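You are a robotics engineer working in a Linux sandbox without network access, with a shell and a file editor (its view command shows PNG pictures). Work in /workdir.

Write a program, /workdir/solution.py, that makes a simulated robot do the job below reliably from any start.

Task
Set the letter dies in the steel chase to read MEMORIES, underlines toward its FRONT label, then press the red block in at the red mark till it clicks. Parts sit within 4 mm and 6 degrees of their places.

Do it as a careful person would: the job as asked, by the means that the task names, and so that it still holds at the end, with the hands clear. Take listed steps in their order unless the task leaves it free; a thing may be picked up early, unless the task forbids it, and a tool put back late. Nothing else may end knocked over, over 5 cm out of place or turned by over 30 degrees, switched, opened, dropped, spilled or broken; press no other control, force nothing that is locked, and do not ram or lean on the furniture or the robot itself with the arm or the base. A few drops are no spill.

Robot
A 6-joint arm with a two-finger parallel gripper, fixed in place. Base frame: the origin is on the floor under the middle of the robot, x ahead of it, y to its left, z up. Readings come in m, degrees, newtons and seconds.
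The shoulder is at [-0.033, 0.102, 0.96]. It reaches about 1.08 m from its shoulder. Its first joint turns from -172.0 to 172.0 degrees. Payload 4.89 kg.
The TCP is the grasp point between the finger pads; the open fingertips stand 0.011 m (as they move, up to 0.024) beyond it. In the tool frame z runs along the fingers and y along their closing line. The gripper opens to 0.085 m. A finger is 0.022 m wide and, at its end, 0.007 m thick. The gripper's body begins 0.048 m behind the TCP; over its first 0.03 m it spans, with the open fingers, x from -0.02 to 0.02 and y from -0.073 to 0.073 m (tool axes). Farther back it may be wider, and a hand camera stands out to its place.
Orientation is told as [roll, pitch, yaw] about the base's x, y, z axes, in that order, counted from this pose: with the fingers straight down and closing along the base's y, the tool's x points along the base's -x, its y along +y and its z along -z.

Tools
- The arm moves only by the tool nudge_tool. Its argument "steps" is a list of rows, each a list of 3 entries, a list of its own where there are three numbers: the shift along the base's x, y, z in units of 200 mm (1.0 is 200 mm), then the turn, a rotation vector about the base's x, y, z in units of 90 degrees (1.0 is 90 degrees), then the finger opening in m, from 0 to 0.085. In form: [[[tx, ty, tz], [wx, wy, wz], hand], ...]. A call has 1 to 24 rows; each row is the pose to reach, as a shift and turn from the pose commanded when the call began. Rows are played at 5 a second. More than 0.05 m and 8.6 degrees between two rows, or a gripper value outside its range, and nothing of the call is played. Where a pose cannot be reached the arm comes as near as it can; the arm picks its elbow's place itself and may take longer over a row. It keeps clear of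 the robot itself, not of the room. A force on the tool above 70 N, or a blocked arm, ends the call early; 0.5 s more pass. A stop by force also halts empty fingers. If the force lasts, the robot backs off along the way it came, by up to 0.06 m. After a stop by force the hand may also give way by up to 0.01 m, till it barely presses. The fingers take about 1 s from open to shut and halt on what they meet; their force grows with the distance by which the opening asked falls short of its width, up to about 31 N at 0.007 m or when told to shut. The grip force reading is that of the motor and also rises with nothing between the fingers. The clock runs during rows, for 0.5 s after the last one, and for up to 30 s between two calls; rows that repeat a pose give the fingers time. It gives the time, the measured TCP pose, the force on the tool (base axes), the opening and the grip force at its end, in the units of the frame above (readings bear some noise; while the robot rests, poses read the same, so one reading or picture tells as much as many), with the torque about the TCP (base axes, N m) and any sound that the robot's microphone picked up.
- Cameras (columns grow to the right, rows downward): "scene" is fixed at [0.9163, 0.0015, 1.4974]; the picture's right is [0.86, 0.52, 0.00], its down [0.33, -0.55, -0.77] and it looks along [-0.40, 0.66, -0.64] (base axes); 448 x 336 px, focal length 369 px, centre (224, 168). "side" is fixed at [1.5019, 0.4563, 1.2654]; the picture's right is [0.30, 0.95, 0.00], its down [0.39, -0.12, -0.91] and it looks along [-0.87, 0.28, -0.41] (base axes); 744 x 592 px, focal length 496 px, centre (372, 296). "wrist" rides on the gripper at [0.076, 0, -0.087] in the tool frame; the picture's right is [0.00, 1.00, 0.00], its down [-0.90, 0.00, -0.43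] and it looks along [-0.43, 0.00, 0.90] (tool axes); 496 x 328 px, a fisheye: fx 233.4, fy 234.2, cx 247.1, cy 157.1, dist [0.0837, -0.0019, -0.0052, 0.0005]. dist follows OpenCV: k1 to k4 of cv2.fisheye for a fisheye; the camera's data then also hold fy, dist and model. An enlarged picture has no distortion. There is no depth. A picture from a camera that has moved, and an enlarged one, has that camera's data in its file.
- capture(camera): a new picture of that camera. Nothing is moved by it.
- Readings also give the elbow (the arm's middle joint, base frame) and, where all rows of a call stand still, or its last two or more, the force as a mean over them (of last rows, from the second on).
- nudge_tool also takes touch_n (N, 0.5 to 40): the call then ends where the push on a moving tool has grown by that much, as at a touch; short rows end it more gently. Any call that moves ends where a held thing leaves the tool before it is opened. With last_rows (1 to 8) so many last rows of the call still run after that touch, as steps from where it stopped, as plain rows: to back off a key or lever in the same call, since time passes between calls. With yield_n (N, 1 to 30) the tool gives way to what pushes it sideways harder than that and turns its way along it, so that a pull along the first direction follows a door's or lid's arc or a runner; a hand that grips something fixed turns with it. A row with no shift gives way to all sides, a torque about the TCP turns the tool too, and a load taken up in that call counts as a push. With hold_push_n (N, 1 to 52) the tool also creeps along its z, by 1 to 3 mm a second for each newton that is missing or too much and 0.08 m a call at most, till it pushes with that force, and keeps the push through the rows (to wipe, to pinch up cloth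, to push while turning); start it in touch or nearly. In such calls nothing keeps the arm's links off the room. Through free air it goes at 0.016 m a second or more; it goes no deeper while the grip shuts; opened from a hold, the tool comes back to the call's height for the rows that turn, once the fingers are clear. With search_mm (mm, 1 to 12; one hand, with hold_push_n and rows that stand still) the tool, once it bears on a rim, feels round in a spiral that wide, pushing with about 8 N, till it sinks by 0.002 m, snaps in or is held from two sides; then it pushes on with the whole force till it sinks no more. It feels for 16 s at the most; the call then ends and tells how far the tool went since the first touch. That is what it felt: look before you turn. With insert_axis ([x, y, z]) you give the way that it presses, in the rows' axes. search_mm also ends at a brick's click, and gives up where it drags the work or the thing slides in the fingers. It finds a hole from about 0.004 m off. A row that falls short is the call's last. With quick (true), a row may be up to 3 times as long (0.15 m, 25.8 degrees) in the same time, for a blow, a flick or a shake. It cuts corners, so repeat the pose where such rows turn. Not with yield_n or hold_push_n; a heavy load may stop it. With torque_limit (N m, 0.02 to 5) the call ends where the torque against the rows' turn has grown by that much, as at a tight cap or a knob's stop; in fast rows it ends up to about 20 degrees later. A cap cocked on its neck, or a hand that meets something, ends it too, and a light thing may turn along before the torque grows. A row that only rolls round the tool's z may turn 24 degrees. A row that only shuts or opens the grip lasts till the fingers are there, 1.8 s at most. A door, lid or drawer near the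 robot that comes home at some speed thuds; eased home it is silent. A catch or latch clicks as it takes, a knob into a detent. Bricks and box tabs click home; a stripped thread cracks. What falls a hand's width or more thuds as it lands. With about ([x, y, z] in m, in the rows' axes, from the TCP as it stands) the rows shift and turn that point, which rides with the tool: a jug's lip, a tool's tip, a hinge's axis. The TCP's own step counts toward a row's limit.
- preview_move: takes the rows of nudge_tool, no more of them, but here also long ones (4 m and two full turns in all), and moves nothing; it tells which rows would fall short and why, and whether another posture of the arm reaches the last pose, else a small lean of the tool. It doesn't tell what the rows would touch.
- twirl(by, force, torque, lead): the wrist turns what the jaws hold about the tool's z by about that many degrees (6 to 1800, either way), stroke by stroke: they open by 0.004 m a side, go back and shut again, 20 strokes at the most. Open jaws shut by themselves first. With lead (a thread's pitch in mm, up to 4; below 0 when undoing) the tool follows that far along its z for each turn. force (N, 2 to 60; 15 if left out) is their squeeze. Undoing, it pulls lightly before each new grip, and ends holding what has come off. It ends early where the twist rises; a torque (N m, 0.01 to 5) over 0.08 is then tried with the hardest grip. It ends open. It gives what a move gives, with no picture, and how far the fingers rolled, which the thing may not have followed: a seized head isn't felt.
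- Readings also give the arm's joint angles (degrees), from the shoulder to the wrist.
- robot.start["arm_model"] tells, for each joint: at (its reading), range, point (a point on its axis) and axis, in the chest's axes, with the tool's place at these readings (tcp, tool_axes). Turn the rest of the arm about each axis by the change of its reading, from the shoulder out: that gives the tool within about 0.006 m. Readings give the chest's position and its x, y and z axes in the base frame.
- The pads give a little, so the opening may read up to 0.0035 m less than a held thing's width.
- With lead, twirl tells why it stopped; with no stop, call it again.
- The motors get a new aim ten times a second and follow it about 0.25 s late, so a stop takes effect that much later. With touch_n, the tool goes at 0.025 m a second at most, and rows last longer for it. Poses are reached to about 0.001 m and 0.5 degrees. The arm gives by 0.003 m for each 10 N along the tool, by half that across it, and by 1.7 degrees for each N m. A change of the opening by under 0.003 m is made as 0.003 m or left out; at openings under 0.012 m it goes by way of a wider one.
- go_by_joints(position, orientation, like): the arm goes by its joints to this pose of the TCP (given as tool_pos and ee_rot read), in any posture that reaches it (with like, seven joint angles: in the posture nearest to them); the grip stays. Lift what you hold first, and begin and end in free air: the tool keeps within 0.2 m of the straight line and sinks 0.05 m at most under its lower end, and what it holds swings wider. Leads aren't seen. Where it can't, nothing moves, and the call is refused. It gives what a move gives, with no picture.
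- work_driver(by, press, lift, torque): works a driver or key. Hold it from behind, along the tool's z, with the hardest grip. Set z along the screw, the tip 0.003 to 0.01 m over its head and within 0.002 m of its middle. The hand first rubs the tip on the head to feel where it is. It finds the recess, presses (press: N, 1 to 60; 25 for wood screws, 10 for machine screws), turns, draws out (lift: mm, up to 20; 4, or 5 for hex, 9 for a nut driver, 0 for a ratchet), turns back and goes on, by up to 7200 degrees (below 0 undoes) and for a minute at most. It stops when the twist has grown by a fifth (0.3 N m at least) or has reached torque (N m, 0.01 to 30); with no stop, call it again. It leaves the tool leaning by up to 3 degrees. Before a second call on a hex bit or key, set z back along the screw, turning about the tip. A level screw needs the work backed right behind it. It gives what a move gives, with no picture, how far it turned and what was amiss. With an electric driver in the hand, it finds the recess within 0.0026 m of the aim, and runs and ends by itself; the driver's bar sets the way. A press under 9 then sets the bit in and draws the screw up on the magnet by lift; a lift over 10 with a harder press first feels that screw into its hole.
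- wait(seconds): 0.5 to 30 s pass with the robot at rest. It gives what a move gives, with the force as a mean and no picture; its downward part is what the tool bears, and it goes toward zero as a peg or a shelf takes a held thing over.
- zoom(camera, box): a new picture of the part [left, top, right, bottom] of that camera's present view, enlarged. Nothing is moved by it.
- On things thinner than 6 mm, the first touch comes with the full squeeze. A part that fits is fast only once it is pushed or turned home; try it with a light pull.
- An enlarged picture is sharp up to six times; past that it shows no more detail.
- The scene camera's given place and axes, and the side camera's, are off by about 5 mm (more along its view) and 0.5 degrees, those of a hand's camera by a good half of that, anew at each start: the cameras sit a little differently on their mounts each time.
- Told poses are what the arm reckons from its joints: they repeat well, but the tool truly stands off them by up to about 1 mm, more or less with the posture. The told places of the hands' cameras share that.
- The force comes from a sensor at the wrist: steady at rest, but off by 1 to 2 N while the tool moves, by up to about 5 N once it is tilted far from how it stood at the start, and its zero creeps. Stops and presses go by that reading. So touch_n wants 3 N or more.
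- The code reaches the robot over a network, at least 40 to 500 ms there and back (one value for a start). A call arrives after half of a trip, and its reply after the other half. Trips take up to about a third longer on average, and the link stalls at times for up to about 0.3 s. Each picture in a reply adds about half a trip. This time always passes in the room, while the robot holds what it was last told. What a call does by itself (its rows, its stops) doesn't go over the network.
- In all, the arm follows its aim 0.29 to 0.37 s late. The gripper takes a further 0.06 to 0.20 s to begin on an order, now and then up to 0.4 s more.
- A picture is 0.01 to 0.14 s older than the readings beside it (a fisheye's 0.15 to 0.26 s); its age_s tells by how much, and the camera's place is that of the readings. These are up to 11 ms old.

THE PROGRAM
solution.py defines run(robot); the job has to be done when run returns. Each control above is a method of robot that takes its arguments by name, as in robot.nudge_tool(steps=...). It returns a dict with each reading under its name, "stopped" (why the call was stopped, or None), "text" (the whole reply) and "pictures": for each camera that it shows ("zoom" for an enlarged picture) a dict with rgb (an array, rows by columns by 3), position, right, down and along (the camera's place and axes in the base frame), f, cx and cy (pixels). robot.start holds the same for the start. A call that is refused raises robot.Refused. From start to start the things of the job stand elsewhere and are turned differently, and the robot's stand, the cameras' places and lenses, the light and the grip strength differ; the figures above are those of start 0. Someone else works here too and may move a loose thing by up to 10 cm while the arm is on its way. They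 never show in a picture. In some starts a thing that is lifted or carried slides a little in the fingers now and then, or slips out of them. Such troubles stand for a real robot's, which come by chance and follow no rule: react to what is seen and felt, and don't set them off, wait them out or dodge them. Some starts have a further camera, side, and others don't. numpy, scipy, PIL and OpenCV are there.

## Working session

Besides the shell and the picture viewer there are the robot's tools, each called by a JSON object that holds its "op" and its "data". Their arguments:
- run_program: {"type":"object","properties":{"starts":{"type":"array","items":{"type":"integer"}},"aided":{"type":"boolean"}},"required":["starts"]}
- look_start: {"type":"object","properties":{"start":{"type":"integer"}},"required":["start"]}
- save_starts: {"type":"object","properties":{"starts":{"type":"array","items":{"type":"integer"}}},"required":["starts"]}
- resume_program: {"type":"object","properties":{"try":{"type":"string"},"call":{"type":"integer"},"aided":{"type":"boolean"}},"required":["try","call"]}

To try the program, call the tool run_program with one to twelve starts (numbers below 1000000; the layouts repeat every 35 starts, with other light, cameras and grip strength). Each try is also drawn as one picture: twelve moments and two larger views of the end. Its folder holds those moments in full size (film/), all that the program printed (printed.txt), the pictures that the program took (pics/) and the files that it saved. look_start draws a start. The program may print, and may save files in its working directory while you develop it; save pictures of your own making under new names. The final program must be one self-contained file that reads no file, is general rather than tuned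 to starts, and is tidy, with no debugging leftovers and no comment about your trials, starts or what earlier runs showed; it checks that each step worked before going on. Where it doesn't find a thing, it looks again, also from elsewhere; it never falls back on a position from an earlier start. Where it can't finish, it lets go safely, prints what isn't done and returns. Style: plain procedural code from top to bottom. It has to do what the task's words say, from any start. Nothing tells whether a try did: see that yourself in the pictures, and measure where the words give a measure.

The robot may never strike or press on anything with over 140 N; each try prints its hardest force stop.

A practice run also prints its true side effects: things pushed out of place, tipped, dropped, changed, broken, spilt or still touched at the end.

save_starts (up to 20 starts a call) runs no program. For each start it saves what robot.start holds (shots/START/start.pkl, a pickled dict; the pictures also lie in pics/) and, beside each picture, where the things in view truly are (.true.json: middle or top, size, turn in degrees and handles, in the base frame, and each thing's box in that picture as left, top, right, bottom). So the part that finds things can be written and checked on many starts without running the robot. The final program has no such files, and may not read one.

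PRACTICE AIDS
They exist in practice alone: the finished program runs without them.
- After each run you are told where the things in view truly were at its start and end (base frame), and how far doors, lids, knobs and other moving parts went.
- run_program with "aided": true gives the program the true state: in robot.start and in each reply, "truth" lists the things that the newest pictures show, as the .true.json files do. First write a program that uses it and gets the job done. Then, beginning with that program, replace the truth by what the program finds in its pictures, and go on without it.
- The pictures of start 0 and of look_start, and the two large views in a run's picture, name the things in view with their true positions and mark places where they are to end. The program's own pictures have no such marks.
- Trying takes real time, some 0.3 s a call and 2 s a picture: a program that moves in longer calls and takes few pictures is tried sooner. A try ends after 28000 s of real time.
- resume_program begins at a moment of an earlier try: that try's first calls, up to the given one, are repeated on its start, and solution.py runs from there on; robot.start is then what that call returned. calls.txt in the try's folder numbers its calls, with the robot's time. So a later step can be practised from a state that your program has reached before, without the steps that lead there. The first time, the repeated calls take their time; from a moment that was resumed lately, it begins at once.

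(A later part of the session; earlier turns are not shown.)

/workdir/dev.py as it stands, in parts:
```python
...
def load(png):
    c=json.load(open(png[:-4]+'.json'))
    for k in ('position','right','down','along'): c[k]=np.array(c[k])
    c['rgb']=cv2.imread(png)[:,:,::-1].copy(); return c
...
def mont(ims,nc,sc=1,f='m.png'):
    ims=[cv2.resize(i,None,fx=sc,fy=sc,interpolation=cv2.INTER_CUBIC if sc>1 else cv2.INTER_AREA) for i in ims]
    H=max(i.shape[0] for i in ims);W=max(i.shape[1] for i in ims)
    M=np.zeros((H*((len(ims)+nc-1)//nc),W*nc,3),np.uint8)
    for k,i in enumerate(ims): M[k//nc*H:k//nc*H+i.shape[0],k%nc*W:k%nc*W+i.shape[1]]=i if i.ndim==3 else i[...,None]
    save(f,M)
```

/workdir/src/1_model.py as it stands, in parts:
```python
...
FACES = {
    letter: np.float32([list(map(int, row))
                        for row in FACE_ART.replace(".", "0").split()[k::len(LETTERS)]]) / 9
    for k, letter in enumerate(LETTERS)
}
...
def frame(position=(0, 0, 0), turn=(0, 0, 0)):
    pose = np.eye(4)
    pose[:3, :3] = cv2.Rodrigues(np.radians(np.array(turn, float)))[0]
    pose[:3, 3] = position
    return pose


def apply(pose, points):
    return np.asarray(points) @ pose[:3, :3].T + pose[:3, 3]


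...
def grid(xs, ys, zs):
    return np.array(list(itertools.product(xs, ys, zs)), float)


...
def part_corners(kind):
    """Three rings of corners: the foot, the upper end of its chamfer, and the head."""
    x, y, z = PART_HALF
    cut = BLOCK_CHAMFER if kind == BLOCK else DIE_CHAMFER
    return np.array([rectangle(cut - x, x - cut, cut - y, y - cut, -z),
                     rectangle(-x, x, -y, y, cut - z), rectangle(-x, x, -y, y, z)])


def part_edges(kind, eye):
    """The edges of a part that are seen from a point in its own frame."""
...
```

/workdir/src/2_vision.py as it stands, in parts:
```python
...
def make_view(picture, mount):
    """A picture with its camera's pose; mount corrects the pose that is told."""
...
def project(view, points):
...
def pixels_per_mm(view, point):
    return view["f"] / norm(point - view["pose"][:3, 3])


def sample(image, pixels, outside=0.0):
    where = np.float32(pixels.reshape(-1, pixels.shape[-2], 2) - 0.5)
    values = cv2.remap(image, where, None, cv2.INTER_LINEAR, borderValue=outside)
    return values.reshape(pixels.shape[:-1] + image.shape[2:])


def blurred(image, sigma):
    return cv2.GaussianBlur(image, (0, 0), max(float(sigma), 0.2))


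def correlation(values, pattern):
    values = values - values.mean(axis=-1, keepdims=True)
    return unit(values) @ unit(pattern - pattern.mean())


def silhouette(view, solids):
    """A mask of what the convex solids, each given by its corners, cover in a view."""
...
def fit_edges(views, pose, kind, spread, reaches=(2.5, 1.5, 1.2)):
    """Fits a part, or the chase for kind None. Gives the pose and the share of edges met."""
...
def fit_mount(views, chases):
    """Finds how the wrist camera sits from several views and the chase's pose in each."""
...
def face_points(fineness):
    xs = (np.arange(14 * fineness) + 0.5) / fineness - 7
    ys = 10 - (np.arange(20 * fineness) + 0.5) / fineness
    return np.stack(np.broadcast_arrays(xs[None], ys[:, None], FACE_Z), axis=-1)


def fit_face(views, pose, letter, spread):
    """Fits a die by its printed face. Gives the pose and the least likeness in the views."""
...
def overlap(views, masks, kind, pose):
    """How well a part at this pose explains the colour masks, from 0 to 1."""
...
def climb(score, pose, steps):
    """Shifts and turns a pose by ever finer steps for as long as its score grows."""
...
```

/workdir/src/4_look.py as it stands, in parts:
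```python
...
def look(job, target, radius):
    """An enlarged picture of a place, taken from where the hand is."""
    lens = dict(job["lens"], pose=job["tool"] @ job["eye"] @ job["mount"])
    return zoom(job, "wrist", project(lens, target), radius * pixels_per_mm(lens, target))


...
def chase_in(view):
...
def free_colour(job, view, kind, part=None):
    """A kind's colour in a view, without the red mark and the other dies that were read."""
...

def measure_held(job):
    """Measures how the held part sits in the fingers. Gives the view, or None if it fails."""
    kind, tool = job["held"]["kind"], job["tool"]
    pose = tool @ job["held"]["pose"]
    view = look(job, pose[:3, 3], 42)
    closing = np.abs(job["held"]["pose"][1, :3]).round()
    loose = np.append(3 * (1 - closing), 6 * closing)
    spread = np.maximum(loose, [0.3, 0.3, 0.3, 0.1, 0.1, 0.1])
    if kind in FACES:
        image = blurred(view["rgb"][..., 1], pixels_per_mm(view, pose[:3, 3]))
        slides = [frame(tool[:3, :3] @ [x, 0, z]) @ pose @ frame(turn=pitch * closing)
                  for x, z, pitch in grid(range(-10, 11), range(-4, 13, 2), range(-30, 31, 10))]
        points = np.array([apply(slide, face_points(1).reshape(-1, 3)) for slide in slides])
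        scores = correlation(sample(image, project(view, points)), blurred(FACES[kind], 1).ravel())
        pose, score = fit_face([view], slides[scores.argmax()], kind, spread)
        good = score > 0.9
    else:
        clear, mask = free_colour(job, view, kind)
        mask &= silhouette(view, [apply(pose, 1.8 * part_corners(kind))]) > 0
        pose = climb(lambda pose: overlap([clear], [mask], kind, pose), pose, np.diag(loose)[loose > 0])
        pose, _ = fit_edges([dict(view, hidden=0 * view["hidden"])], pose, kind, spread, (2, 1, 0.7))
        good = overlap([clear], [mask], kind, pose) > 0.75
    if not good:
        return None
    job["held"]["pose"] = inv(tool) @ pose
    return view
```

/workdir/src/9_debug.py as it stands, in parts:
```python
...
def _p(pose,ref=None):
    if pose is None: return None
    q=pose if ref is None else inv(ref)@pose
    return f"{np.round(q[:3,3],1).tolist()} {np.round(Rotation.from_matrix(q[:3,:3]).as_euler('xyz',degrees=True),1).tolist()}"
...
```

```bash
cd /workdir && cat src/5_job.py src/9_debug.py build.sh t2.py dev.py
```

```text
# ---------------------------------------------------------------- choosing grips

def strain(job, tool):
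    """How awkward a pose of the tool is; infinite where it can't or shouldn't be taken."""
    arm, lean = job["arm"], angle(tool[:3, 2], -Z)
    if lean > 62 or tool[2, 0] < -0.53 or not reaches(arm, tool, REACH_MARGIN + 2):
        return np.inf
    forearm, _ = wrist(arm, tool[:3, 3], tool[:3, 2])
    if abs(twist_of(arm, tool)) > arm["twist"] or forearm[2] < job["chase"][2, 3] + 85:
        return np.inf
    # The camera and the wrist stay over the clear ground in front of the chase if they can.
    outliers = apply(inv(bench(job)) @ tool, [job["eye"][:3, 3], -arm["hand"] * Z])
    astray = np.maximum(np.abs(outliers[:, 0]) - 190, 0) + np.maximum(outliers[:, 1] - [90, 0], 0)
    return lean + 0.4 * astray.sum() + 0.03 * abs(twist_of(arm, tool))


def choose_grip(job, part, goals):
    """The easiest grip that brings a part to one of the goals, given as (cost, pose).

    Gives the tool's pose in the part's frame, the part's width there, the opening to come
    with and the goal; or None.
    """
    options = []
    for closing, pitch in itertools.product((Y, -Y, X, -X, Z, -Z), range(0, 360, 5)):
        approach = apply(frame(turn=pitch * closing), np.roll(closing, 1))
        grip = frame(-FINGERTIP * approach)
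        grip[:3, :3] = np.column_stack([np.cross(closing, approach), closing, approach])
        taking = strain(job, part["pose"] @ grip) + 10 * (closing[1] == 0)
        if taking < np.inf:
            options += [(taking + cost + strain(job, goal @ grip), grip, goal) for cost, goal in goals]
    for cost, centred, goal in sorted(options, key=lambda option: option[0])[:150]:
        if cost == np.inf:
            break
        width = 2 * PART_HALF @ np.abs(centred[:3, 1])
        # In the slot the pads, wider than a part, must not stand out toward its neighbour.
        in_row = over_chase(job, goal[:3, 3]) and abs(centred[1, 1]) > 0.5
        offsets = [4.5 * X] if in_row else [side * centred[:3, 0] for side in (0, 5.5, -5.5)]
        for back, offset in itertools.product((0.5, 2.5, 4.5, 6.5), offsets):
            grip = frame(offset) @ centred @ frame(-back * Z)
            if clearance(job, goal @ grip, width + 5, part) > HAND_MARGIN:
                for opening in (width + 12, width + 6):
                    if clearance(job, part["pose"] @ grip, opening, part) > HAND_MARGIN:
                        return dict(grip=grip, width=width, opening=opening, goal=goal)
    return None


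def packed(index):
    """Where a die stands along the slot when the row is pushed together."""
    return -SLOT_END + PART_HALF[0] * (2 * index + 1)


def slot_goals(job, kind):
    """Poses in which the next part may go into the slot, leaning if the reach asks for it."""
    row = dies_in_row(job)
    first, last = (row[-1]["seat"] + 2 * PART_HALF[0] if row else packed(0)), SLOT_END - PART_HALF[0]
    if kind == BLOCK:
        places = grid([(last - first) / 2], [0, 180], range(0, 21, 1))
    else:
        places = grid([gap for gap in (2.2, 6, 13, 16) if first + gap < last - 1], [0], [0, 1.5])
    goals = []
    for gap, yaw, lean in places:
        pose = job["chase"] @ frame([first + gap, 0, FLOOR_Z + PART_HALF[2] + lean / 3], yaw * Z)
        mouth = apply(job["chase"], [first + gap, 0, RIM_Z])
        goals.append((2 * gap + 12 * lean, turned(pose, mouth, lean * bench(job)[:3, 0])))
    return goals


def table_goals(job, part):
    """Poses on free table for a part: upright if it can be, or else a step toward that."""
    spots = apply(bench(job), grid(range(-120, 121, 20), range(-200, -79, 20), [0]))
    others = [other["pose"][:3, 3] for other in job["parts"] if other is not part]

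    def merit(spot):
        room = min([norm((spot - other)[:2]) for other in others] + [75])
        inside = cv2.pointPolygonTest(job["ground"], spot[:2].tolist(), True)
        stretch = max(norm((spot - job["arm"]["base"])[:2]) - job["arm"]["span"], 0)
        return room + 3 * min(inside, 15) - 0.4 * stretch - 0.1 * norm(spot - job["chase"][:3, 3])

    spot, head_up = max(spots, key=merit), part["pose"][2, 2]
    if head_up > 0.7:
        rests = [(0, 0 * X)]
    elif head_up > -0.7:
        rests = [(0, 0 * X), (190, 90 * X), (190, -90 * X), (190, 90 * Y), (190, -90 * Y)]
    else:
        rests = [(0, 90 * X), (0, -90 * X), (0, 90 * Y), (0, -90 * Y), (190, 180 * X)]
    goals = []
    for (cost, roll), yaw in itertools.product(rests, range(0, 360, 15)):
        pose = frame(turn=yaw * Z) @ frame(turn=roll)
        pose[:3, 3] = spot + Z * (PART_HALF @ np.abs(pose[2, :3]))
        # The next grip is easiest with the head, or else the underline, toward the robot.
        facing = pose[:3, 2] @ bench(job)[:3, 1] - abs(pose[2, 2]) * pose[:3, 1] @ job["chase"][:3, 1]
        goals.append((cost + 15 * facing, pose))
    return goals


# ---------------------------------------------------------------- handling

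def pick(job, part, plan):
    tool = part["pose"] @ plan["grip"]
    job["opening"] = plan["opening"]
    above = frame(28 * Z) @ tool
    travel(job, within_reach(job["arm"], above, apply(above, FINGERTIP * Z)), rest=2)
    if move(job, frame(16 * Z) @ tool, tool, pace=5, touch=5):
        raise RuntimeError(f"the fingers met something beside the {part['kind']}")
    set_fingers(job, 0)
    if abs(job["width"] - plan["width"]) > 2:
        set_fingers(job, plan["opening"])
        raise RuntimeError(f"the fingers missed the {part['kind']}")
    pose = inv(job["tool"]) @ part["pose"]
    pose[:3, :3], pose[1, 3] = plan["grip"][:3, :3].T, 0
    job["held"] = dict(kind=part["kind"], pose=pose)
    forget(job, part)


def carrying(job, pose):
    """The pose of the tool that gives the held part a pose."""
    return pose @ inv(job["held"]["pose"])


def hover(job, goal, height):
    pose = frame(height * Z) @ goal
    return within_reach(job["arm"], carrying(job, pose), pose[:3, 3], bench(job)[:3, 0])


def release(job):
    part = dict(job["held"], pose=job["tool"] @ job["held"]["pose"])
    job["held"] = None
    set_fingers(job, job["width"] + 5)
    move(job, job["tool"] @ frame(-14 * Z), pace=7)
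    move(job, raised(job, job["tool"]))
    enter(job, part)


def set_down(job, goal):
    """Stands the held part on the table."""
    travel(job, hover(job, goal, 30))
    planned = job["held"]["pose"]
    measure_held(job)
    if clearance(job, carrying(job, goal), job["width"]) < 1 or carrying(job, goal)[2, 2] > -0.35:
        job["held"]["pose"] = planned
    move(job, hover(job, goal, 12), hover(job, goal, -8), pace=2.5, touch=5)
    release(job)


def insert(job, goal):
    """Lowers the held part into the slot by sight and touch, and slides a die up to the row."""
    kind = job["held"]["kind"]
    travel(job, hover(job, goal, 42))
    for aside in (0, 0, 0.6, -0.6, 1.2, -1.2):
        view = measure_held(job)
        held = dict(kind=kind, pose=job["tool"] @ job["held"]["pose"])
        in_chase = inv(job["chase"]) @ goal
        if view is None or not track_chase(job, view, job["parts"] + [held]):
            raise RuntimeError(f"the {kind} and the slot aren't seen as they should be")
        goal = job["chase"] @ in_chase
        tool = carrying(job, goal @ frame(aside * Y))
        if clearance(job, tool, job["width"] + 5) < 0.5 or not reaches(job["arm"], tool, 1):
            raise RuntimeError(f"the {kind} has shifted too far in the fingers")
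        up = goal[:3, 2]
        if not move(job, hover(job, goal, 31), frame(13 * up) @ tool, pace=5, touch=5):
            move(job, frame(11.5 * up) @ tool, frame(-7 * up) @ tool, pace=2, touch=9)
        foot = apply(inv(job["chase"]) @ job["tool"] @ job["held"]["pose"], -PART_HALF * Z)
        if foot[2] < (RIM_Z - 3.5 if kind == BLOCK else FLOOR_Z + 2):
            if kind != BLOCK and job["width"] > 19:
                start = frame(0.5 * Z) @ job["tool"]
                way = foot[0] - packed(len(dies_in_row(job))) + 3
                move(job, start, frame(-way * job["chase"][:3, 0]) @ start, pace=1.2, touch=5)
            release(job)
            return
        move(job, frame(13 * up) @ job["tool"], hover(job, goal, 42), pace=10, rest=1)
    raise RuntimeError(f"the {kind} doesn't go into the slot")


def fingertips_at(job, x, z):
    """The tool with its shut fingertips over the slot, their narrow sides facing along it."""
    tip = apply(job["chase"], [x, 0, z])
    tool = tool_by_yaw(tip + FINGERTIP * Z, heading(bench(job)[:3, 0]))
    return within_reach(job["arm"], tool, tip, bench(job)[:3, 0])


def close_up(job, row):
    """Pushes the last die of the row along the slot until all stand together."""
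    behind = PART_HALF[0] + 11
    start, end = row[-1]["seat"] + behind + 3, packed(len(row) - 1) + behind - 4
    job["opening"] = 0
    travel(job, fingertips_at(job, start, 48), rest=3)
    if move(job, fingertips_at(job, start, RIM_Z + 4.5), pace=5, touch=5):
        raise RuntimeError("the fingers met something behind the row")
    move(job, fingertips_at(job, end, RIM_Z + 4.5), pace=1.5, touch=8)
    clear = frame(3 * job["chase"][:3, 0]) @ job["tool"]
    move(job, clear, raised(job, clear))


def press_block(job):
    """Presses on the block with the shut fingers, ever harder, until it clicks."""
    x = MARK_MIDDLE[0] + 5
    job["opening"] = 0
    travel(job, fingertips_at(job, x, 52), rest=3)
    move(job, fingertips_at(job, x, 28), pace=2, touch=6)
    for force in (15, 28, 40, 52):
        if not job["clicks"]:
            play(job, [job["tool"]] * 10, hold_push_n=force)
    move(job, job["tool"] @ frame(-45 * Z), pace=8)
    if not job["clicks"]:
        raise RuntimeError("the red block didn't click")


# ---------------------------------------------------------------- the job

def dies_in_row(job):
    """The dies in the slot, from its start, as far as they spell the word."""
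    seated = sorted((part for part in job["parts"] if "seat" in part), key=lambda die: die["seat"])
    row = []
    for die, letter in zip(seated, WORD):
        if die["kind"] != letter:
            break
        row.append(die)
    return row


def next_part(job, row, wanted):
    """What lies on the chase goes first, then the wanted part, then any fallen die."""
    loose = [part for part in job["parts"] if not any(part is die for die in row)]
    loose.sort(key=lambda part: norm((part["pose"] - job["chase"])[:3, 3]))
    choice = ([part for part in loose if over_chase(job, part["pose"][:3, 3], 5)]
              or [part for part in loose if part["kind"] == wanted]
              or [part for part in loose if part["kind"] == UNREAD and wanted != BLOCK])
    if not choice:
        raise RuntimeError(f"no {wanted} is in sight")
    return choice[0]


def at_mark(job, block):
    local = inv(job["chase"]) @ block["pose"]
    foot = apply(local, -PART_HALF * Z)
    return norm(foot[:2] - [MARK_MIDDLE[0], 0]) < 4 and local[2, 2] > 0.9 and abs(local[0, 0]) > 0.98


def advance(job):
    """Does the next step of the job. Tells whether that was the last one."""
    row = dies_in_row(job)
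    wanted = WORD[len(row)] if len(row) < len(WORD) else BLOCK
    part = next_part(job, row, wanted)
    slack = row[-1]["seat"] - packed(len(row) - 1) if row else 0
    if slack > (2 if job["closed"] == len(row) else 1) and not over_chase(job, part["pose"][:3, 3], 5):
        close_up(job, row)
        job["closed"] = len(row)
        check_row(job)
        return False
    plan = part["kind"] == wanted != BLOCK and choose_grip(job, part, slot_goals(job, wanted))
    sight = -(part["pose"] @ plan["grip"])[:3, 0] if plan else bench(job)[:3, 1]
    part = inspect(job, part, heading(sight))
    if not (part["kind"] == wanted == BLOCK and at_mark(job, part)):
        plan = part["kind"] == wanted and choose_grip(job, part, slot_goals(job, wanted))
        plan = plan or choose_grip(job, part, table_goals(job, part))
        if not plan:
            raise RuntimeError(f"there is no way to grip the {part['kind']}")
        pick(job, part, plan)
        job["clicks"] = 0
        if not over_chase(job, plan["goal"][:3, 3]):
            set_down(job, plan["goal"])
            if part["kind"] == UNREAD:
                survey(job)
            return False
        insert(job, plan["goal"])
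    if wanted == BLOCK:
        press_block(job)
    check_row(job)
    return wanted == BLOCK and len(dies_in_row(job)) == len(WORD)


def stand_clear(job):
    """Puts down whatever is held and lifts the hand."""
    move(job, raised(job, job["tool"]), pace=15)
    if job["held"]:
        part = dict(job["held"], pose=job["tool"] @ job["held"]["pose"])
        _, goal = min(table_goals(job, part),
                      key=lambda goal: goal[0] + strain(job, carrying(job, goal[1])))
        set_down(job, goal)


def run(robot):
    job = dict(robot=robot, arm=measure_arm(robot.start), mount=frame(), opening=WIDE,
               chase=None, parts=[], held=None, clicks=0, closed=0)
    note(job, robot.start)
    job["lens"] = make_view(robot.start["pictures"]["wrist"], frame())
    job["eye"] = inv(job["tool"]) @ job["lens"]["told"]
    try:
        find_chase(job)
        survey(job)
    except (RuntimeError, robot.Refused) as trouble:
        print(f"Not done: no die is set, as {trouble}.")
        return
    places = [part["pose"][:3, 3] for part in job["parts"]]
    places += list(apply(job["chase"], grid((-1, 1), (-1, 1), [0]) * CHASE_HALF))
    job["ground"] = cv2.convexHull(np.float32(places)[:, :2].copy())

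    troubles, upset = 0, False
    for _ in range(80):
        try:
            if upset:
                stand_clear(job)
                if troubles >= 16:
                    break
                survey(job)
            upset = False
            if advance(job):
                print(f"Done: the chase reads {WORD} and the red block has clicked in.")
                return
        except (RuntimeError, robot.Refused) as trouble:
            print(f"Looking again, as {trouble}.")
            troubles, upset = troubles + 1, True
    print(f"Not done: {len(dies_in_row(job))} of {len(WORD)} dies are set, and they aren't locked.")


# DEBUG
import time as _t
_J={}
def _p(pose,ref=None):
    if pose is None: return None
    q=pose if ref is None else inv(ref)@pose
    return f"{np.round(q[:3,3],1).tolist()} {np.round(Rotation.from_matrix(q[:3,:3]).as_euler('xyz',degrees=True),1).tolist()}"
def _wrap(name,fmt):
    f=globals()[name]
    def g(*a,**k):
        t0=_t.process_time(); r=f(*a,**k); s=fmt(a,k,r)
        if s: print(f"[{_J.get('n',0)} {_J.get('t',0)}s] {name} {s} cpu {_t.process_time()-t0:.1f}")
        return r
    globals()[name]=g
import warnings; warnings.filterwarnings('ignore',message='Gimbal')
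_note=note
def note(job,reply):
    _J['job']=job; _J['t']=reply['time']; _J['r']=reply; _note(job,reply)
    if 'n' not in _J:
        _J['n']=0; rb=job['robot']
        class P:
            def __getattr__(s,k):
                v=getattr(rb,k)
                if k in('start','Refused'): return v
                def c(**kw):
                    r=v(**kw); _J['n']+=1; return r
                return c
        job['robot']=P()
    for l in reply['text'].split('\n'):
        if not l.startswith(('time','tool_pos','ee_rot','wrist_','mean force','width','gripper_f','joint','elbow','chest')) and 'changed by as much' not in l: print('   TEXT',_J['n'],l)
def _pl(a,k,r):
    if k:
        j=a[0]; return f"{k} stop={bool(r)} tool {_p(j['tool']@frame(turn=180*Y),j['chase'])} F {np.round(np.array(_J['r']['wrist_force'])@j['chase'][:3,:3],1).tolist()}"+(f" part {_p(j['tool']@j['held']['pose'],j['chase'])}" if j['held'] else '')
_wrap('play',_pl)
_wrap('spot_chase',lambda a,k,r:f"{r[0]:.2f} {_p(r[1])}")
_wrap('fit_edges',lambda a,k,r:f"{a[2]} met {r[1]:.2f} {_p(r[0])}" if len(a[0])==1 and a[3][0]!=20 else '')
_wrap('chase_in',lambda a,k,r:_p(r) and f"{_p(r)} met {fit_edges([a[0]],r,None,[20,1,1,0,0,1],(1.5,))[1]:.2f}")
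_wrap('fit_mount',lambda a,k,r:f"{_p(r[0])} {_p(r[1])} {r[2]:.2f}")
_wrap('fit_solid',lambda a,k,r:f"{a[2]} n={len(a[0])} {r[0]:.2f} {_p(r[1])}")
_wrap('survey',lambda a,k,r:str([(p['kind'],np.round(p['pose'][:2,3]).tolist(),round(heading(p['pose'][:3,0]))) for p in a[0]['parts']]))
_wrap('check_row',lambda a,k,r:str([(p['kind'],_p(p['pose'],a[0]['chase'])) for p in sorted(a[0]['parts'],key=lambda p:p.get('seat',99)) if over_chase(a[0],p['pose'][:3,3])][-2:])+f" row {len(dies_in_row(a[0]))}")
_wrap('choose_grip',lambda a,k,r:f"{a[1]['kind']} {_p(a[1]['pose'])} -> "+(f"grip {_p(r['grip']@frame(turn=180*Y))} w{r['width']} o{r['opening']} goal {_p(r['goal'],a[0]['chase'])}" if r else 'None'))
_wrap('measure_held',lambda a,k,r:f"{r is not None} {_p(frame(turn=180*Y)@a[0]['held']['pose'])}")
#!/bin/bash
# build.sh [final|extra files]
cd /workdir
if [ "$1" = final ]; then cat src/[1-5]_*.py > solution.py; else cat src/[1-5]_*.py src/9_debug.py "$@" > solution.py; fi
python3 -m py_compile solution.py
exec(''.join(open(f).read() for f in sorted(__import__('glob').glob('src/[1-59]_*.py'))))
import pickle,time
o,th=pickle.load(open('runs/006_start0/out.pkl','rb'))
V=[make_view(o[k],frame()) for k in (0,3,6,9,12)]; P=[chase_in(v) for v in V]
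mount,chase,met=fit_mount(V,P)
for k in (0,12,15,18,21,23):
    v=make_view(o[k],mount); t=time.time(); ds=read_dies(v,np.append(o[k]['P'][:2]*1000,chase[2,3]+26.7),170 if k<18 else 80)
    print(k,[(d['kind'],_p(d['pose'])) for d in ds],time.time()-t)
for k in (33,34,35,36):
    v=make_view(o[k],mount); tool=frame(o[k]['pose'][0]*1000); tool[:3,:3]=o[k]['pose'][1]
    job=dict(tool=tool,held=dict(kind='S',pose=frame([0,0,24],180*Y))); look=lambda *a:v
    measure_held(job)
V=[make_view(o[k],mount) for k in (26,27,28)]
fit_solid(V,[colour_mask(v,BLOCK) for v in V],BLOCK,np.array([830,436,773.]),chase[2,3])
import json,glob,cv2,numpy as np
from lib0 import *
def load(png):
    c=json.load(open(png[:-4]+'.json'))
    for k in ('position','right','down','along'): c[k]=np.array(c[k])
    c['rgb']=cv2.imread(png)[:,:,::-1].copy(); return c
def rect(c,o,ex,ey,xr,yr,res):
    xs=np.arange(xr[0],xr[1],res); ys=np.arange(yr[1],yr[0],-res)
    X,Y=np.meshgrid(xs,ys); P=o+X.reshape(-1,1)*ex+Y.reshape(-1,1)*ey
    uv=proj(c,P).astype(np.float32).reshape(*X.shape,2)
    return cv2.remap(c['rgb'],uv[...,0]-.5,uv[...,1]-.5,cv2.INTER_CUBIC)
def save(f,im): cv2.imwrite(f,im[:,:,::-1] if im.ndim==3 else im)
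def mont(ims,nc,sc=1,f='m.png'):
    ims=[cv2.resize(i,None,fx=sc,fy=sc,interpolation=cv2.INTER_CUBIC if sc>1 else cv2.INTER_AREA) for i in ims]
    H=max(i.shape[0] for i in ims);W=max(i.shape[1] for i in ims)
    M=np.zeros((H*((len(ims)+nc-1)//nc),W*nc,3),np.uint8)
    for k,i in enumerate(ims): M[k//nc*H:k//nc*H+i.shape[0],k%nc*W:k%nc*W+i.shape[1]]=i if i.ndim==3 else i[...,None]
    save(f,M)
```

```bash
cd /workdir && cat > t3.py <<'EOF'
exec(''.join(open(f).read() for f in sorted(__import__('glob').glob('src/[1-59]_*.py'))))
import pickle,time
from dev import mont
o,th=pickle.load(open('runs/006_start0/out.pkl','rb'))
mount=frame([-2.7,-1.6,2.6],[0,0,0])
ims=[]
for k in (32,33,34,35,36,37):
    if k>=len(o): break
    v=make_view(o[k],mount); tool=frame(o[k]['pose'][0]*1000); tool[:3,:3]=o[k]['pose'][1]
    im=o[k]['rgb'].copy()
    pose=tool@frame([0,0,24],180*Y)
    for a,b in part_edges('S',apply(inv(pose),v['pose'][:3,3])):
        p=project(v,apply(pose,[a,b])); cv2.line(im,tuple(np.int32(p[0])),tuple(np.int32(p[1])),(0,255,0),1)
    ims.append(im); print(k,v['f'],_p(tool))
mont(ims,3,1,'m.jpg')
EOF
python3 t3.py
```

```text
32 909.4 [530.3, 689.8, 800.9] [-179.9, 0.0, 161.0]
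33 909.4 [530.2, 689.8, 841.0] [-179.9, 0.1, 161.0]
34 1561.9 [530.2, 689.8, 841.0] [-179.9, 0.1, 161.0]
35 768.5 [625.5, 604.7, 822.8] [-179.7, 0.5, 143.1]
36 768.5 [625.6, 605.0, 808.9] [-179.7, 0.5, 143.1]
```

View /workdir/m.jpg

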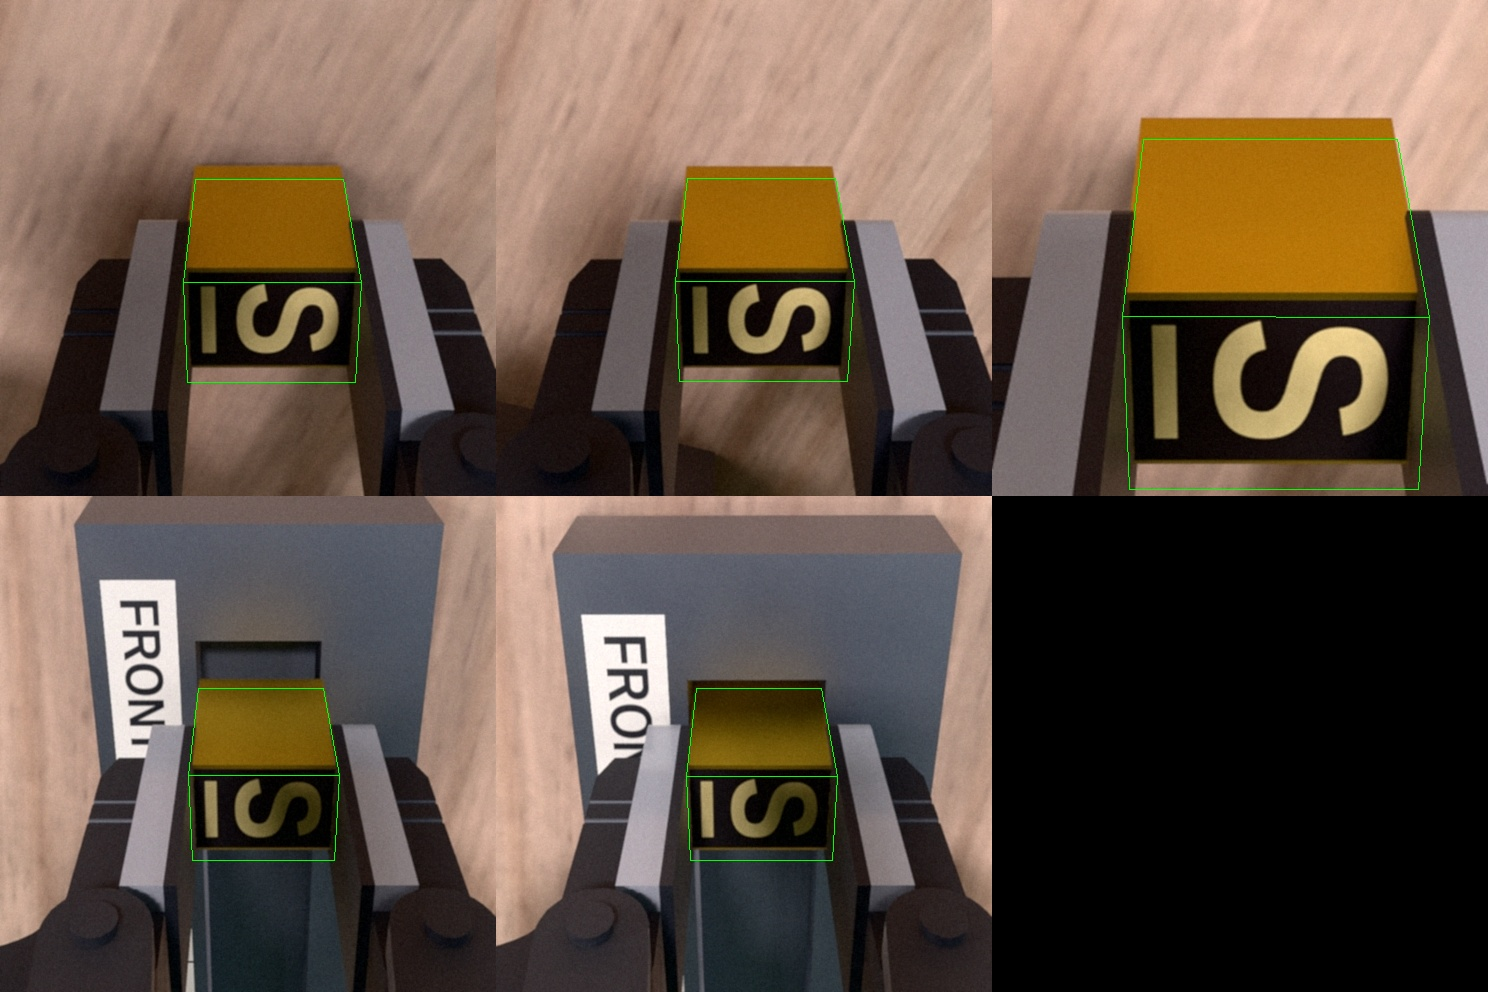

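```bash
cd /workdir && cat > t3.py <<'EOF'
exec(''.join(open(f).read() for f in sorted(__import__('glob').glob('src/[1-5]_*.py'))))
import pickle,time
from dev import mont
def _p(pose,ref=None):
    q=pose if ref is None else inv(ref)@pose
    return f"{np.round(q[:3,3],1).tolist()} {np.round(Rotation.from_matrix(q[:3,:3]).as_euler('xyz',degrees=True),1).tolist()}"
o,th=pickle.load(open('runs/006_start0/out.pkl','rb'))
V=[make_view(o[k],frame()) for k in (0,3,6,9,12)]; P=[chase_in(v) for v in V]
mount,chase,met=fit_mount(V,P); print(_p(mount))
ims=[]
for k in (32,33,34,35,36):
    v=make_view(o[k],mount); tool=frame(o[k]['pose'][0]*1000); tool[:3,:3]=o[k]['pose'][1]
    im=cv2.resize(o[k]['rgb'],None,fx=2,fy=2,interpolation=cv2.INTER_CUBIC)
    pose=tool@frame([0,0,26],180*Y); ref=tool@frame(turn=180*Y)
    spread=[3,.3,3,.1,6,.1]
    pose,sc=fit_face([v],pose,'S',spread); print(k,'face',_p(pose,ref),sc)
    pose,sc=fit_edges([v],pose,'S',spread,(2,1,.7)); print(k,'edge',_p(pose,ref),sc)
    for a,b in part_edges('S',apply(inv(pose),v['pose'][:3,3])):
        p=project(v,apply(pose,[a,b]))*2-.5; cv2.line(im,tuple(np.int32(p[0].round())),tuple(np.int32(p[1].round())),(0,255,0),1)
    if k!=34: ims.append(im[300:800,300:800])
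mont(ims,2,1,'m.jpg')
EOF
python3 t3.py
```

```text
[-3.3, -1.9, 2.9] [-0.0, 0.1, 0.1]
32 face [1.3, -0.5, -28.7] [-0.1, -3.3, 0.0] 0.9403086
32 edge [-0.2, -0.5, -27.9] [0.1, 1.4, -0.0] 0.776595744680851
33 face [0.8, -0.5, -28.2] [-0.1, -1.8, 0.0] 0.94143075
33 edge [0.1, -0.6, -27.9] [0.1, 1.3, -0.0] 0.8191489361702128
34 face [1.5, -0.5, -28.9] [-0.0, -2.7, 0.0] 0.9415404
34 edge [0.1, -0.6, -28.2] [0.3, 1.3, -0.0] 0.7659574468085106
35 face [-0.1, -0.1, -27.1] [0.0, -1.2, -0.0] 0.82732385
35 edge [1.1, -0.2, -29.2] [0.0, 3.3, -0.1] 0.8723404255319149
36 face [0.5, -0.5, -27.5] [0.0, -2.1, -0.0] 0.82151604
36 edge [1.5, -0.5, -29.7] [0.2, 3.0, -0.1] 0.8297872340425532
```

View /workdir/m.jpg

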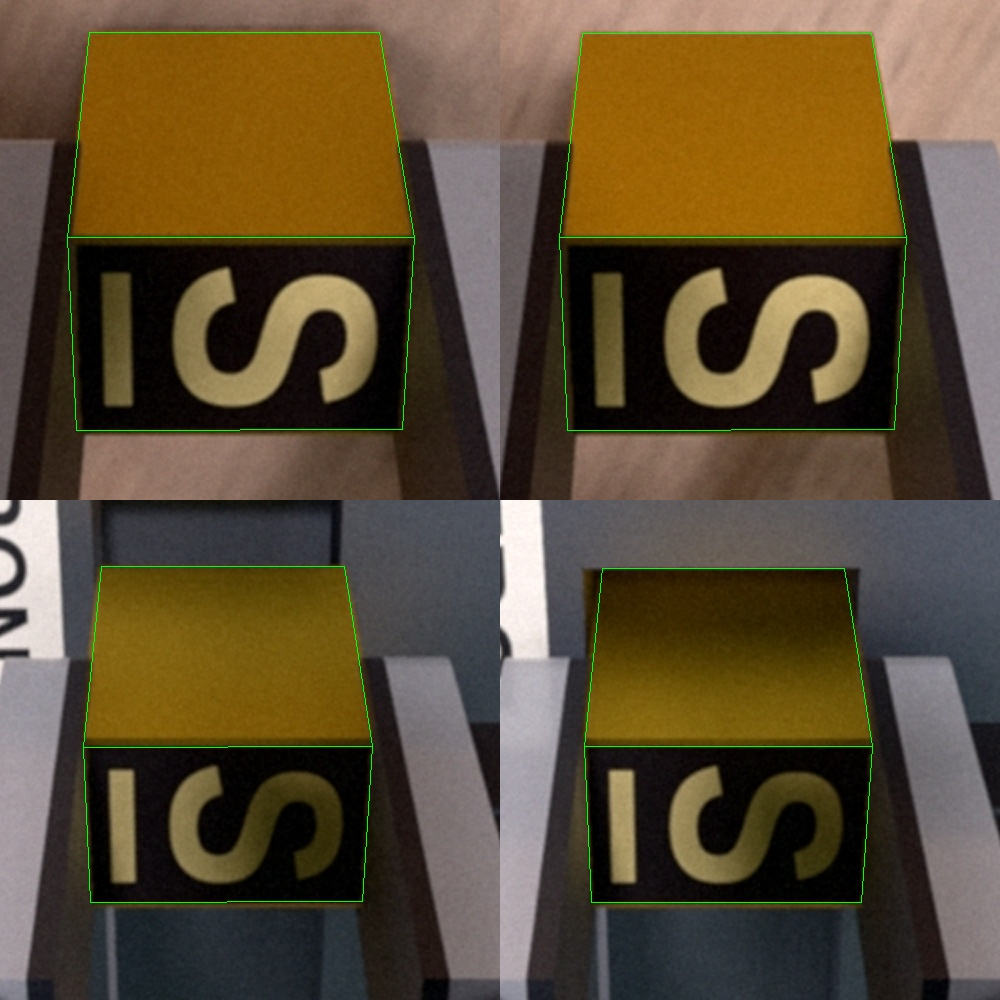

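```bash
cd /workdir && python3 - <<'EOF'
s=open('src/4_look.py').read()
i=s.index('def measure_held')
s=s[:i]+'''def measure_held(job):
    """Measures how the held part sits in the fingers. Gives the view, or None if it fails."""
    kind, tool = job["held"]["kind"], job["tool"]
    expected = tool @ job["held"]["pose"]
    view = look(job, expected[:3, 3], 42)
    bare = dict(view, hidden=0 * view["hidden"])
    closing = np.abs(job["held"]["pose"][1, :3]).round()
    loose = np.append(3 * (1 - closing), 6 * closing)
    spread = np.maximum(loose, [0.3, 0.3, 0.3, 0, 0, 0])
    if kind in FACES:
        image = blurred(view["rgb"][..., 1], pixels_per_mm(view, expected[:3, 3]))
        slides = [frame(tool[:3, :3] @ [x, 0, z]) @ expected @ frame(turn=pitch * closing)
                  for x, z, pitch in grid(range(-10, 11), range(-4, 13, 2), range(-30, 31, 10))]
        points = np.array([apply(slide, face_points(1).reshape(-1, 3)) for slide in slides])
        scores = correlation(sample(image, project(view, points)), blurred(FACES[kind], 1).ravel())
        pose, score = fit_face([view], slides[scores.argmax()], kind, spread)
        pose, _ = fit_edges([bare], pose, kind, spread, (2.5, 1, 0.7))
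    else:
        clear, mask = free_colour(job, view, kind)
        mask &= silhouette(view, [apply(expected, 1.8 * part_corners(kind))]) > 0
        pose = climb(lambda pose: overlap([clear], [mask], kind, pose), expected, np.diag(loose)[loose > 0])
        pose, _ = fit_edges([bare], pose, kind, spread, (2, 1, 0.7))
        score = overlap([clear], [mask], kind, pose)
    if score < 0.7:
        return None
    outlines = [project(view, apply(each, part_corners(kind))) for each in (pose, expected)]
    if np.abs(outlines[0] - outlines[1]).max() < 1.6 * pixels_per_mm(view, pose[:3, 3]):
        # It hasn't slid, so its height and lean are known better than one picture shows them.
        level = spread * [1, 1, 0, 0, 0, 0]
        pose, _ = (fit_face if kind in FACES else fit_edges)([bare], expected, kind, level)
    job["held"]["pose"] = inv(tool) @ pose
    return view


'''
open('src/4_look.py','w').write(s)
EOF
sed -i 's/frame(\[0,0,24\],180\*Y)/frame([0,0,27.4],180*Y)/' t2.py; python3 t2.py | tail -12; ./build.sh
```

```text
18 [('M', '[707.5, 433.2, 773.5] [0.0, 0.0, 33.5]')] 0.17624568939208984
21 [('O', '[643.9, 423.5, 773.5] [0.0, 0.0, 130.2]')] 0.1808767318725586
23 [('I', '[742.2, 386.2, 773.5] [0.0, 0.0, -119.2]')] 0.17721223831176758
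[0 0s] fit_edges S met 0.79 [530.1, 689.2, 813.1] [-0.1, 1.2, -19.0] cpu 0.0
[0 0s] measure_held True [-0.2, -0.5, -27.4] [0.0, -0.0, 0.0] cpu 0.1
[0 0s] fit_edges S met 0.72 [530.1, 689.2, 812.9] [-0.1, 1.2, -19.0] cpu 0.0
[0 0s] measure_held True [-0.4, -0.5, -27.4] [0.0, -0.0, 0.0] cpu 0.1
[0 0s] fit_edges S met 0.95 [626.4, 603.6, 793.7] [-0.3, 2.7, -36.9] cpu 0.0
[0 0s] measure_held True [-0.1, -0.1, -27.4] [0.0, -0.0, 0.0] cpu 0.1
[0 0s] fit_edges S met 0.80 [626.6, 603.4, 779.2] [-0.3, 2.5, -36.9] cpu 0.0
[0 0s] measure_held True [-0.2, -0.5, -27.4] [0.0, -0.0, 0.0] cpu 0.1
[0 0s] fit_solid red block n=3 0.98 [829.1, 437.2, 773.5] [0.0, 0.0, 140.5] cpu 0.3
```

{"op": "run_program", "data": {"starts": [0]}}

```text
start 0: the program ran to its end; ended at 1003 s after 491 calls; force stops 0; side effects: none; picture: runs/008_start0/film.png
truly, at the start (base frame, m): steel chase middle [0.673, 0.569, 0.769], turned -37.0 degrees; letter die middle [0.707, 0.433, 0.773], turned 34.0 degrees; letter die middle [0.746, 0.469, 0.773], turned -48.0 degrees; letter die middle [0.48, 0.497, 0.773], turned -54.0 degrees; letter die middle [0.644, 0.424, 0.773], turned 130.0 degrees; letter die middle [0.601, 0.492, 0.773], turned -63.0 degrees; letter die middle [0.742, 0.386, 0.773], turned -119.0 degrees; letter die middle [0.511, 0.527, 0.773], turned 142.0 degrees; letter die middle [0.53, 0.69, 0.773], turned -19.0 degrees; locking block middle [0.829, 0.437, 0.773], turned -40.0 degrees
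truly, at the end (base frame, m): steel chase middle [0.675, 0.57, 0.769], turned -36.0 degrees; letter die middle [0.622, 0.608, 0.781], turned -36.0 degrees; letter die middle [0.635, 0.599, 0.781], turned -36.0 degrees; letter die middle [0.648, 0.59, 0.781], turned -36.0 degrees; letter die middle [0.661, 0.581, 0.781], turned -36.0 degrees; letter die middle [0.674, 0.571, 0.781], turned -36.0 degrees; letter die middle [0.687, 0.562, 0.781], turned -36.0 degrees; letter die middle [0.7, 0.552, 0.781], turned -36.0 degrees; letter die middle [0.713, 0.543, 0.781], turned -36.0 degrees; locking block middle [0.728, 0.532, 0.781], turned -35.0 degrees; card tag middle [0.913, 0.753, 0.761], turned -45.0 degrees; card tag middle [0.97, 0.705, 0.761], turned -40.0 degrees; card tag middle [0.861, 0.808, 0.761], turned -39.0 degrees; tulle piece middle [0.782, 0.894, 0.763], its own corners [[0.71, 0.897, 0.76], [0.795, 0.83, 0.76], [0.851, 0.89, 0.76], [0.767, 0.957, 0.76]], 100% lying open; large tulle bow middle [1.095, 0.428, 0.956], its own corners [[1.131, 0.382, 0.947], [1.085, 0.435, 0.978], [1.071, 0.444, 0.924], [1.06, 0.468, 0.932]], 33% lying open; large tulle bow knot middle [1.104, 0.431, 0.954], turned to 0.0 degrees (shut 0.0, open 188.0)
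truly, parts that move: large tulle bow knot turns from 0 (shut) to 188 (open) degrees: 0 at the start, 0 to 0 on the way, 0 at the end; album cover turns from 0 (shut) to 255 (open) degrees: 24.8 at the start, 24.8 to 24.8 on the way, 24.8 at the end; striped album page turns from 0 (shut) to 255 (open) degrees: 9.3 at the start, 9.3 to 9.3 on the way, 9.3 at the end; flowered album page turns from 0 (shut) to 255 (open) degrees: 9.6 at the start, 9.6 to 9.6 on the way, 9.6 at the end; dotted album page turns from 0 (shut) to 255 (open) degrees: 2.8 at the start, 2.8 to 2.8 on the way, 2.8 at the end
es None met 0.86 [674.4, 569.9, 760.3] [0.0, 0.0, -35.9] cpu 0.0
[457 930.6s] check_row [('S', '[47.4, -0.2, 21.0] [0.0, 0.0, 0.3]'), ('red block', '[66.7, -0.7, 27.1] [0.0, 0.0, 35.9]')] row 8 cpu 0.5
[459 933.5s] survey [('M', [621.0, 608.0], -36), ('E', [634.0, 599.0], -35), ('M', [648.0, 589.0], -36), ('E', [699.0, 552.0], -35), ('O', [661.0, 580.0], -36), ('S', [713.0, 542.0], -36), ('R', [673.0, 571.0], -36), ('I', [686.0, 561.0], -36), ('red block', [727.0, 531.0], 0)] cpu 1.4
[465 942.7s] fit_solid red block n=3 0.72 [726.7, 531.2, 783.1] [-1.4, 6.8, 142.6] cpu 0.5
[467 949.5s] play {'touch_n': 6} stop=True tool [70.5, -0.2, 58.0] [-0.2, -0.0, 0.2] F [-1.3, -1.6, 1.5] cpu 0.0
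[468 952.5s] play {'hold_push_n': 15} stop=False tool [70.5, -0.1, 57.9] [0.0, -0.0, 0.2] F [-2.6, -5.1, 15.3] cpu 0.0
[469 955.4s] play {'hold_push_n': 28} stop=False tool [70.6, -0.1, 57.8] [0.3, 0.1, 0.1] F [-4.4, -9.6, 29.1] cpu 0.0
[470 958.4s] play {'hold_push_n': 40} stop=False tool [70.7, 0.2, 57.8] [0.4, 0.1, 0.2] F [-5.4, -12.4, 39.6] cpu 0.0
[471 961.3s] play {'hold_push_n': 52} stop=False tool [70.7, 0.3, 57.7] [0.6, 0.1, 0.4] F [-6.6, -15.5, 51.7] cpu 0.0
Looking again, as the red block didn't click.
[475 968.4s] fit_edges None met 0.85 [674.9, 569.9, 760.3] [0.0, 0.0, -35.9] cpu 0.0
[475 968.4s] check_row [('S', '[47.4, -0.2, 21.0] [0.0, 0.0, 0.4]'), ('red block', '[66.6, -0.6, 27.1] [0.0, 0.0, 35.9]')] row 8 cpu 0.5
[477 971.4s] survey [('E', [635.0, 599.0], -35), ('O', [661.0, 580.0], -36), ('M', [648.0, 590.0], -36), ('M', [622.0, 608.0], -36), ('I', [687.0, 561.0], -36), ('S', [713.0, 543.0], -35), ('E', [700.0, 552.0], -35), ('R', [674.0, 571.0], -36), ('red block', [728.0, 531.0], 0)] cpu 1.6
[483 980.7s] fit_solid red block n=3 0.71 [727.3, 531.9, 784.1] [-5.5, 7.1, 141.2] cpu 0.5
[485 987.8s] play {'touch_n': 6} stop=True tool [70.1, -0.2, 58.0] [-0.1, 0.0, -0.1] F [-0.6, -1.2, 1.5] cpu 0.0
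[486 990.7s] play {'hold_push_n': 15} stop=False tool [70.1, -0.1, 57.9] [0.0, 0.0, -0.0] F [-1.9, -4.5, 15.1] cpu 0.0
[487 993.7s] play {'hold_push_n': 28} stop=False tool [70.2, 0.1, 57.8] [0.1, 0.1, -0.0] F [-3.4, -8.1, 27.4] cpu 0.0
[488 996.6s] play {'hold_push_n': 40} stop=False tool [70.3, 0.1, 57.8] [0.3, 0.1, -0.0] F [-4.5, -11.7, 39.9] cpu 0.0
[489 999.6s] play {'hold_push_n': 52} stop=False tool [70.3, 0.3, 57.7] [0.4, 0.1, 0.1] F [-5.8, -14.8, 52.0] cpu 0.0
Looking again, as the red block didn't click.
Not done: 8 of 8 dies are set, and they aren't locked.
```

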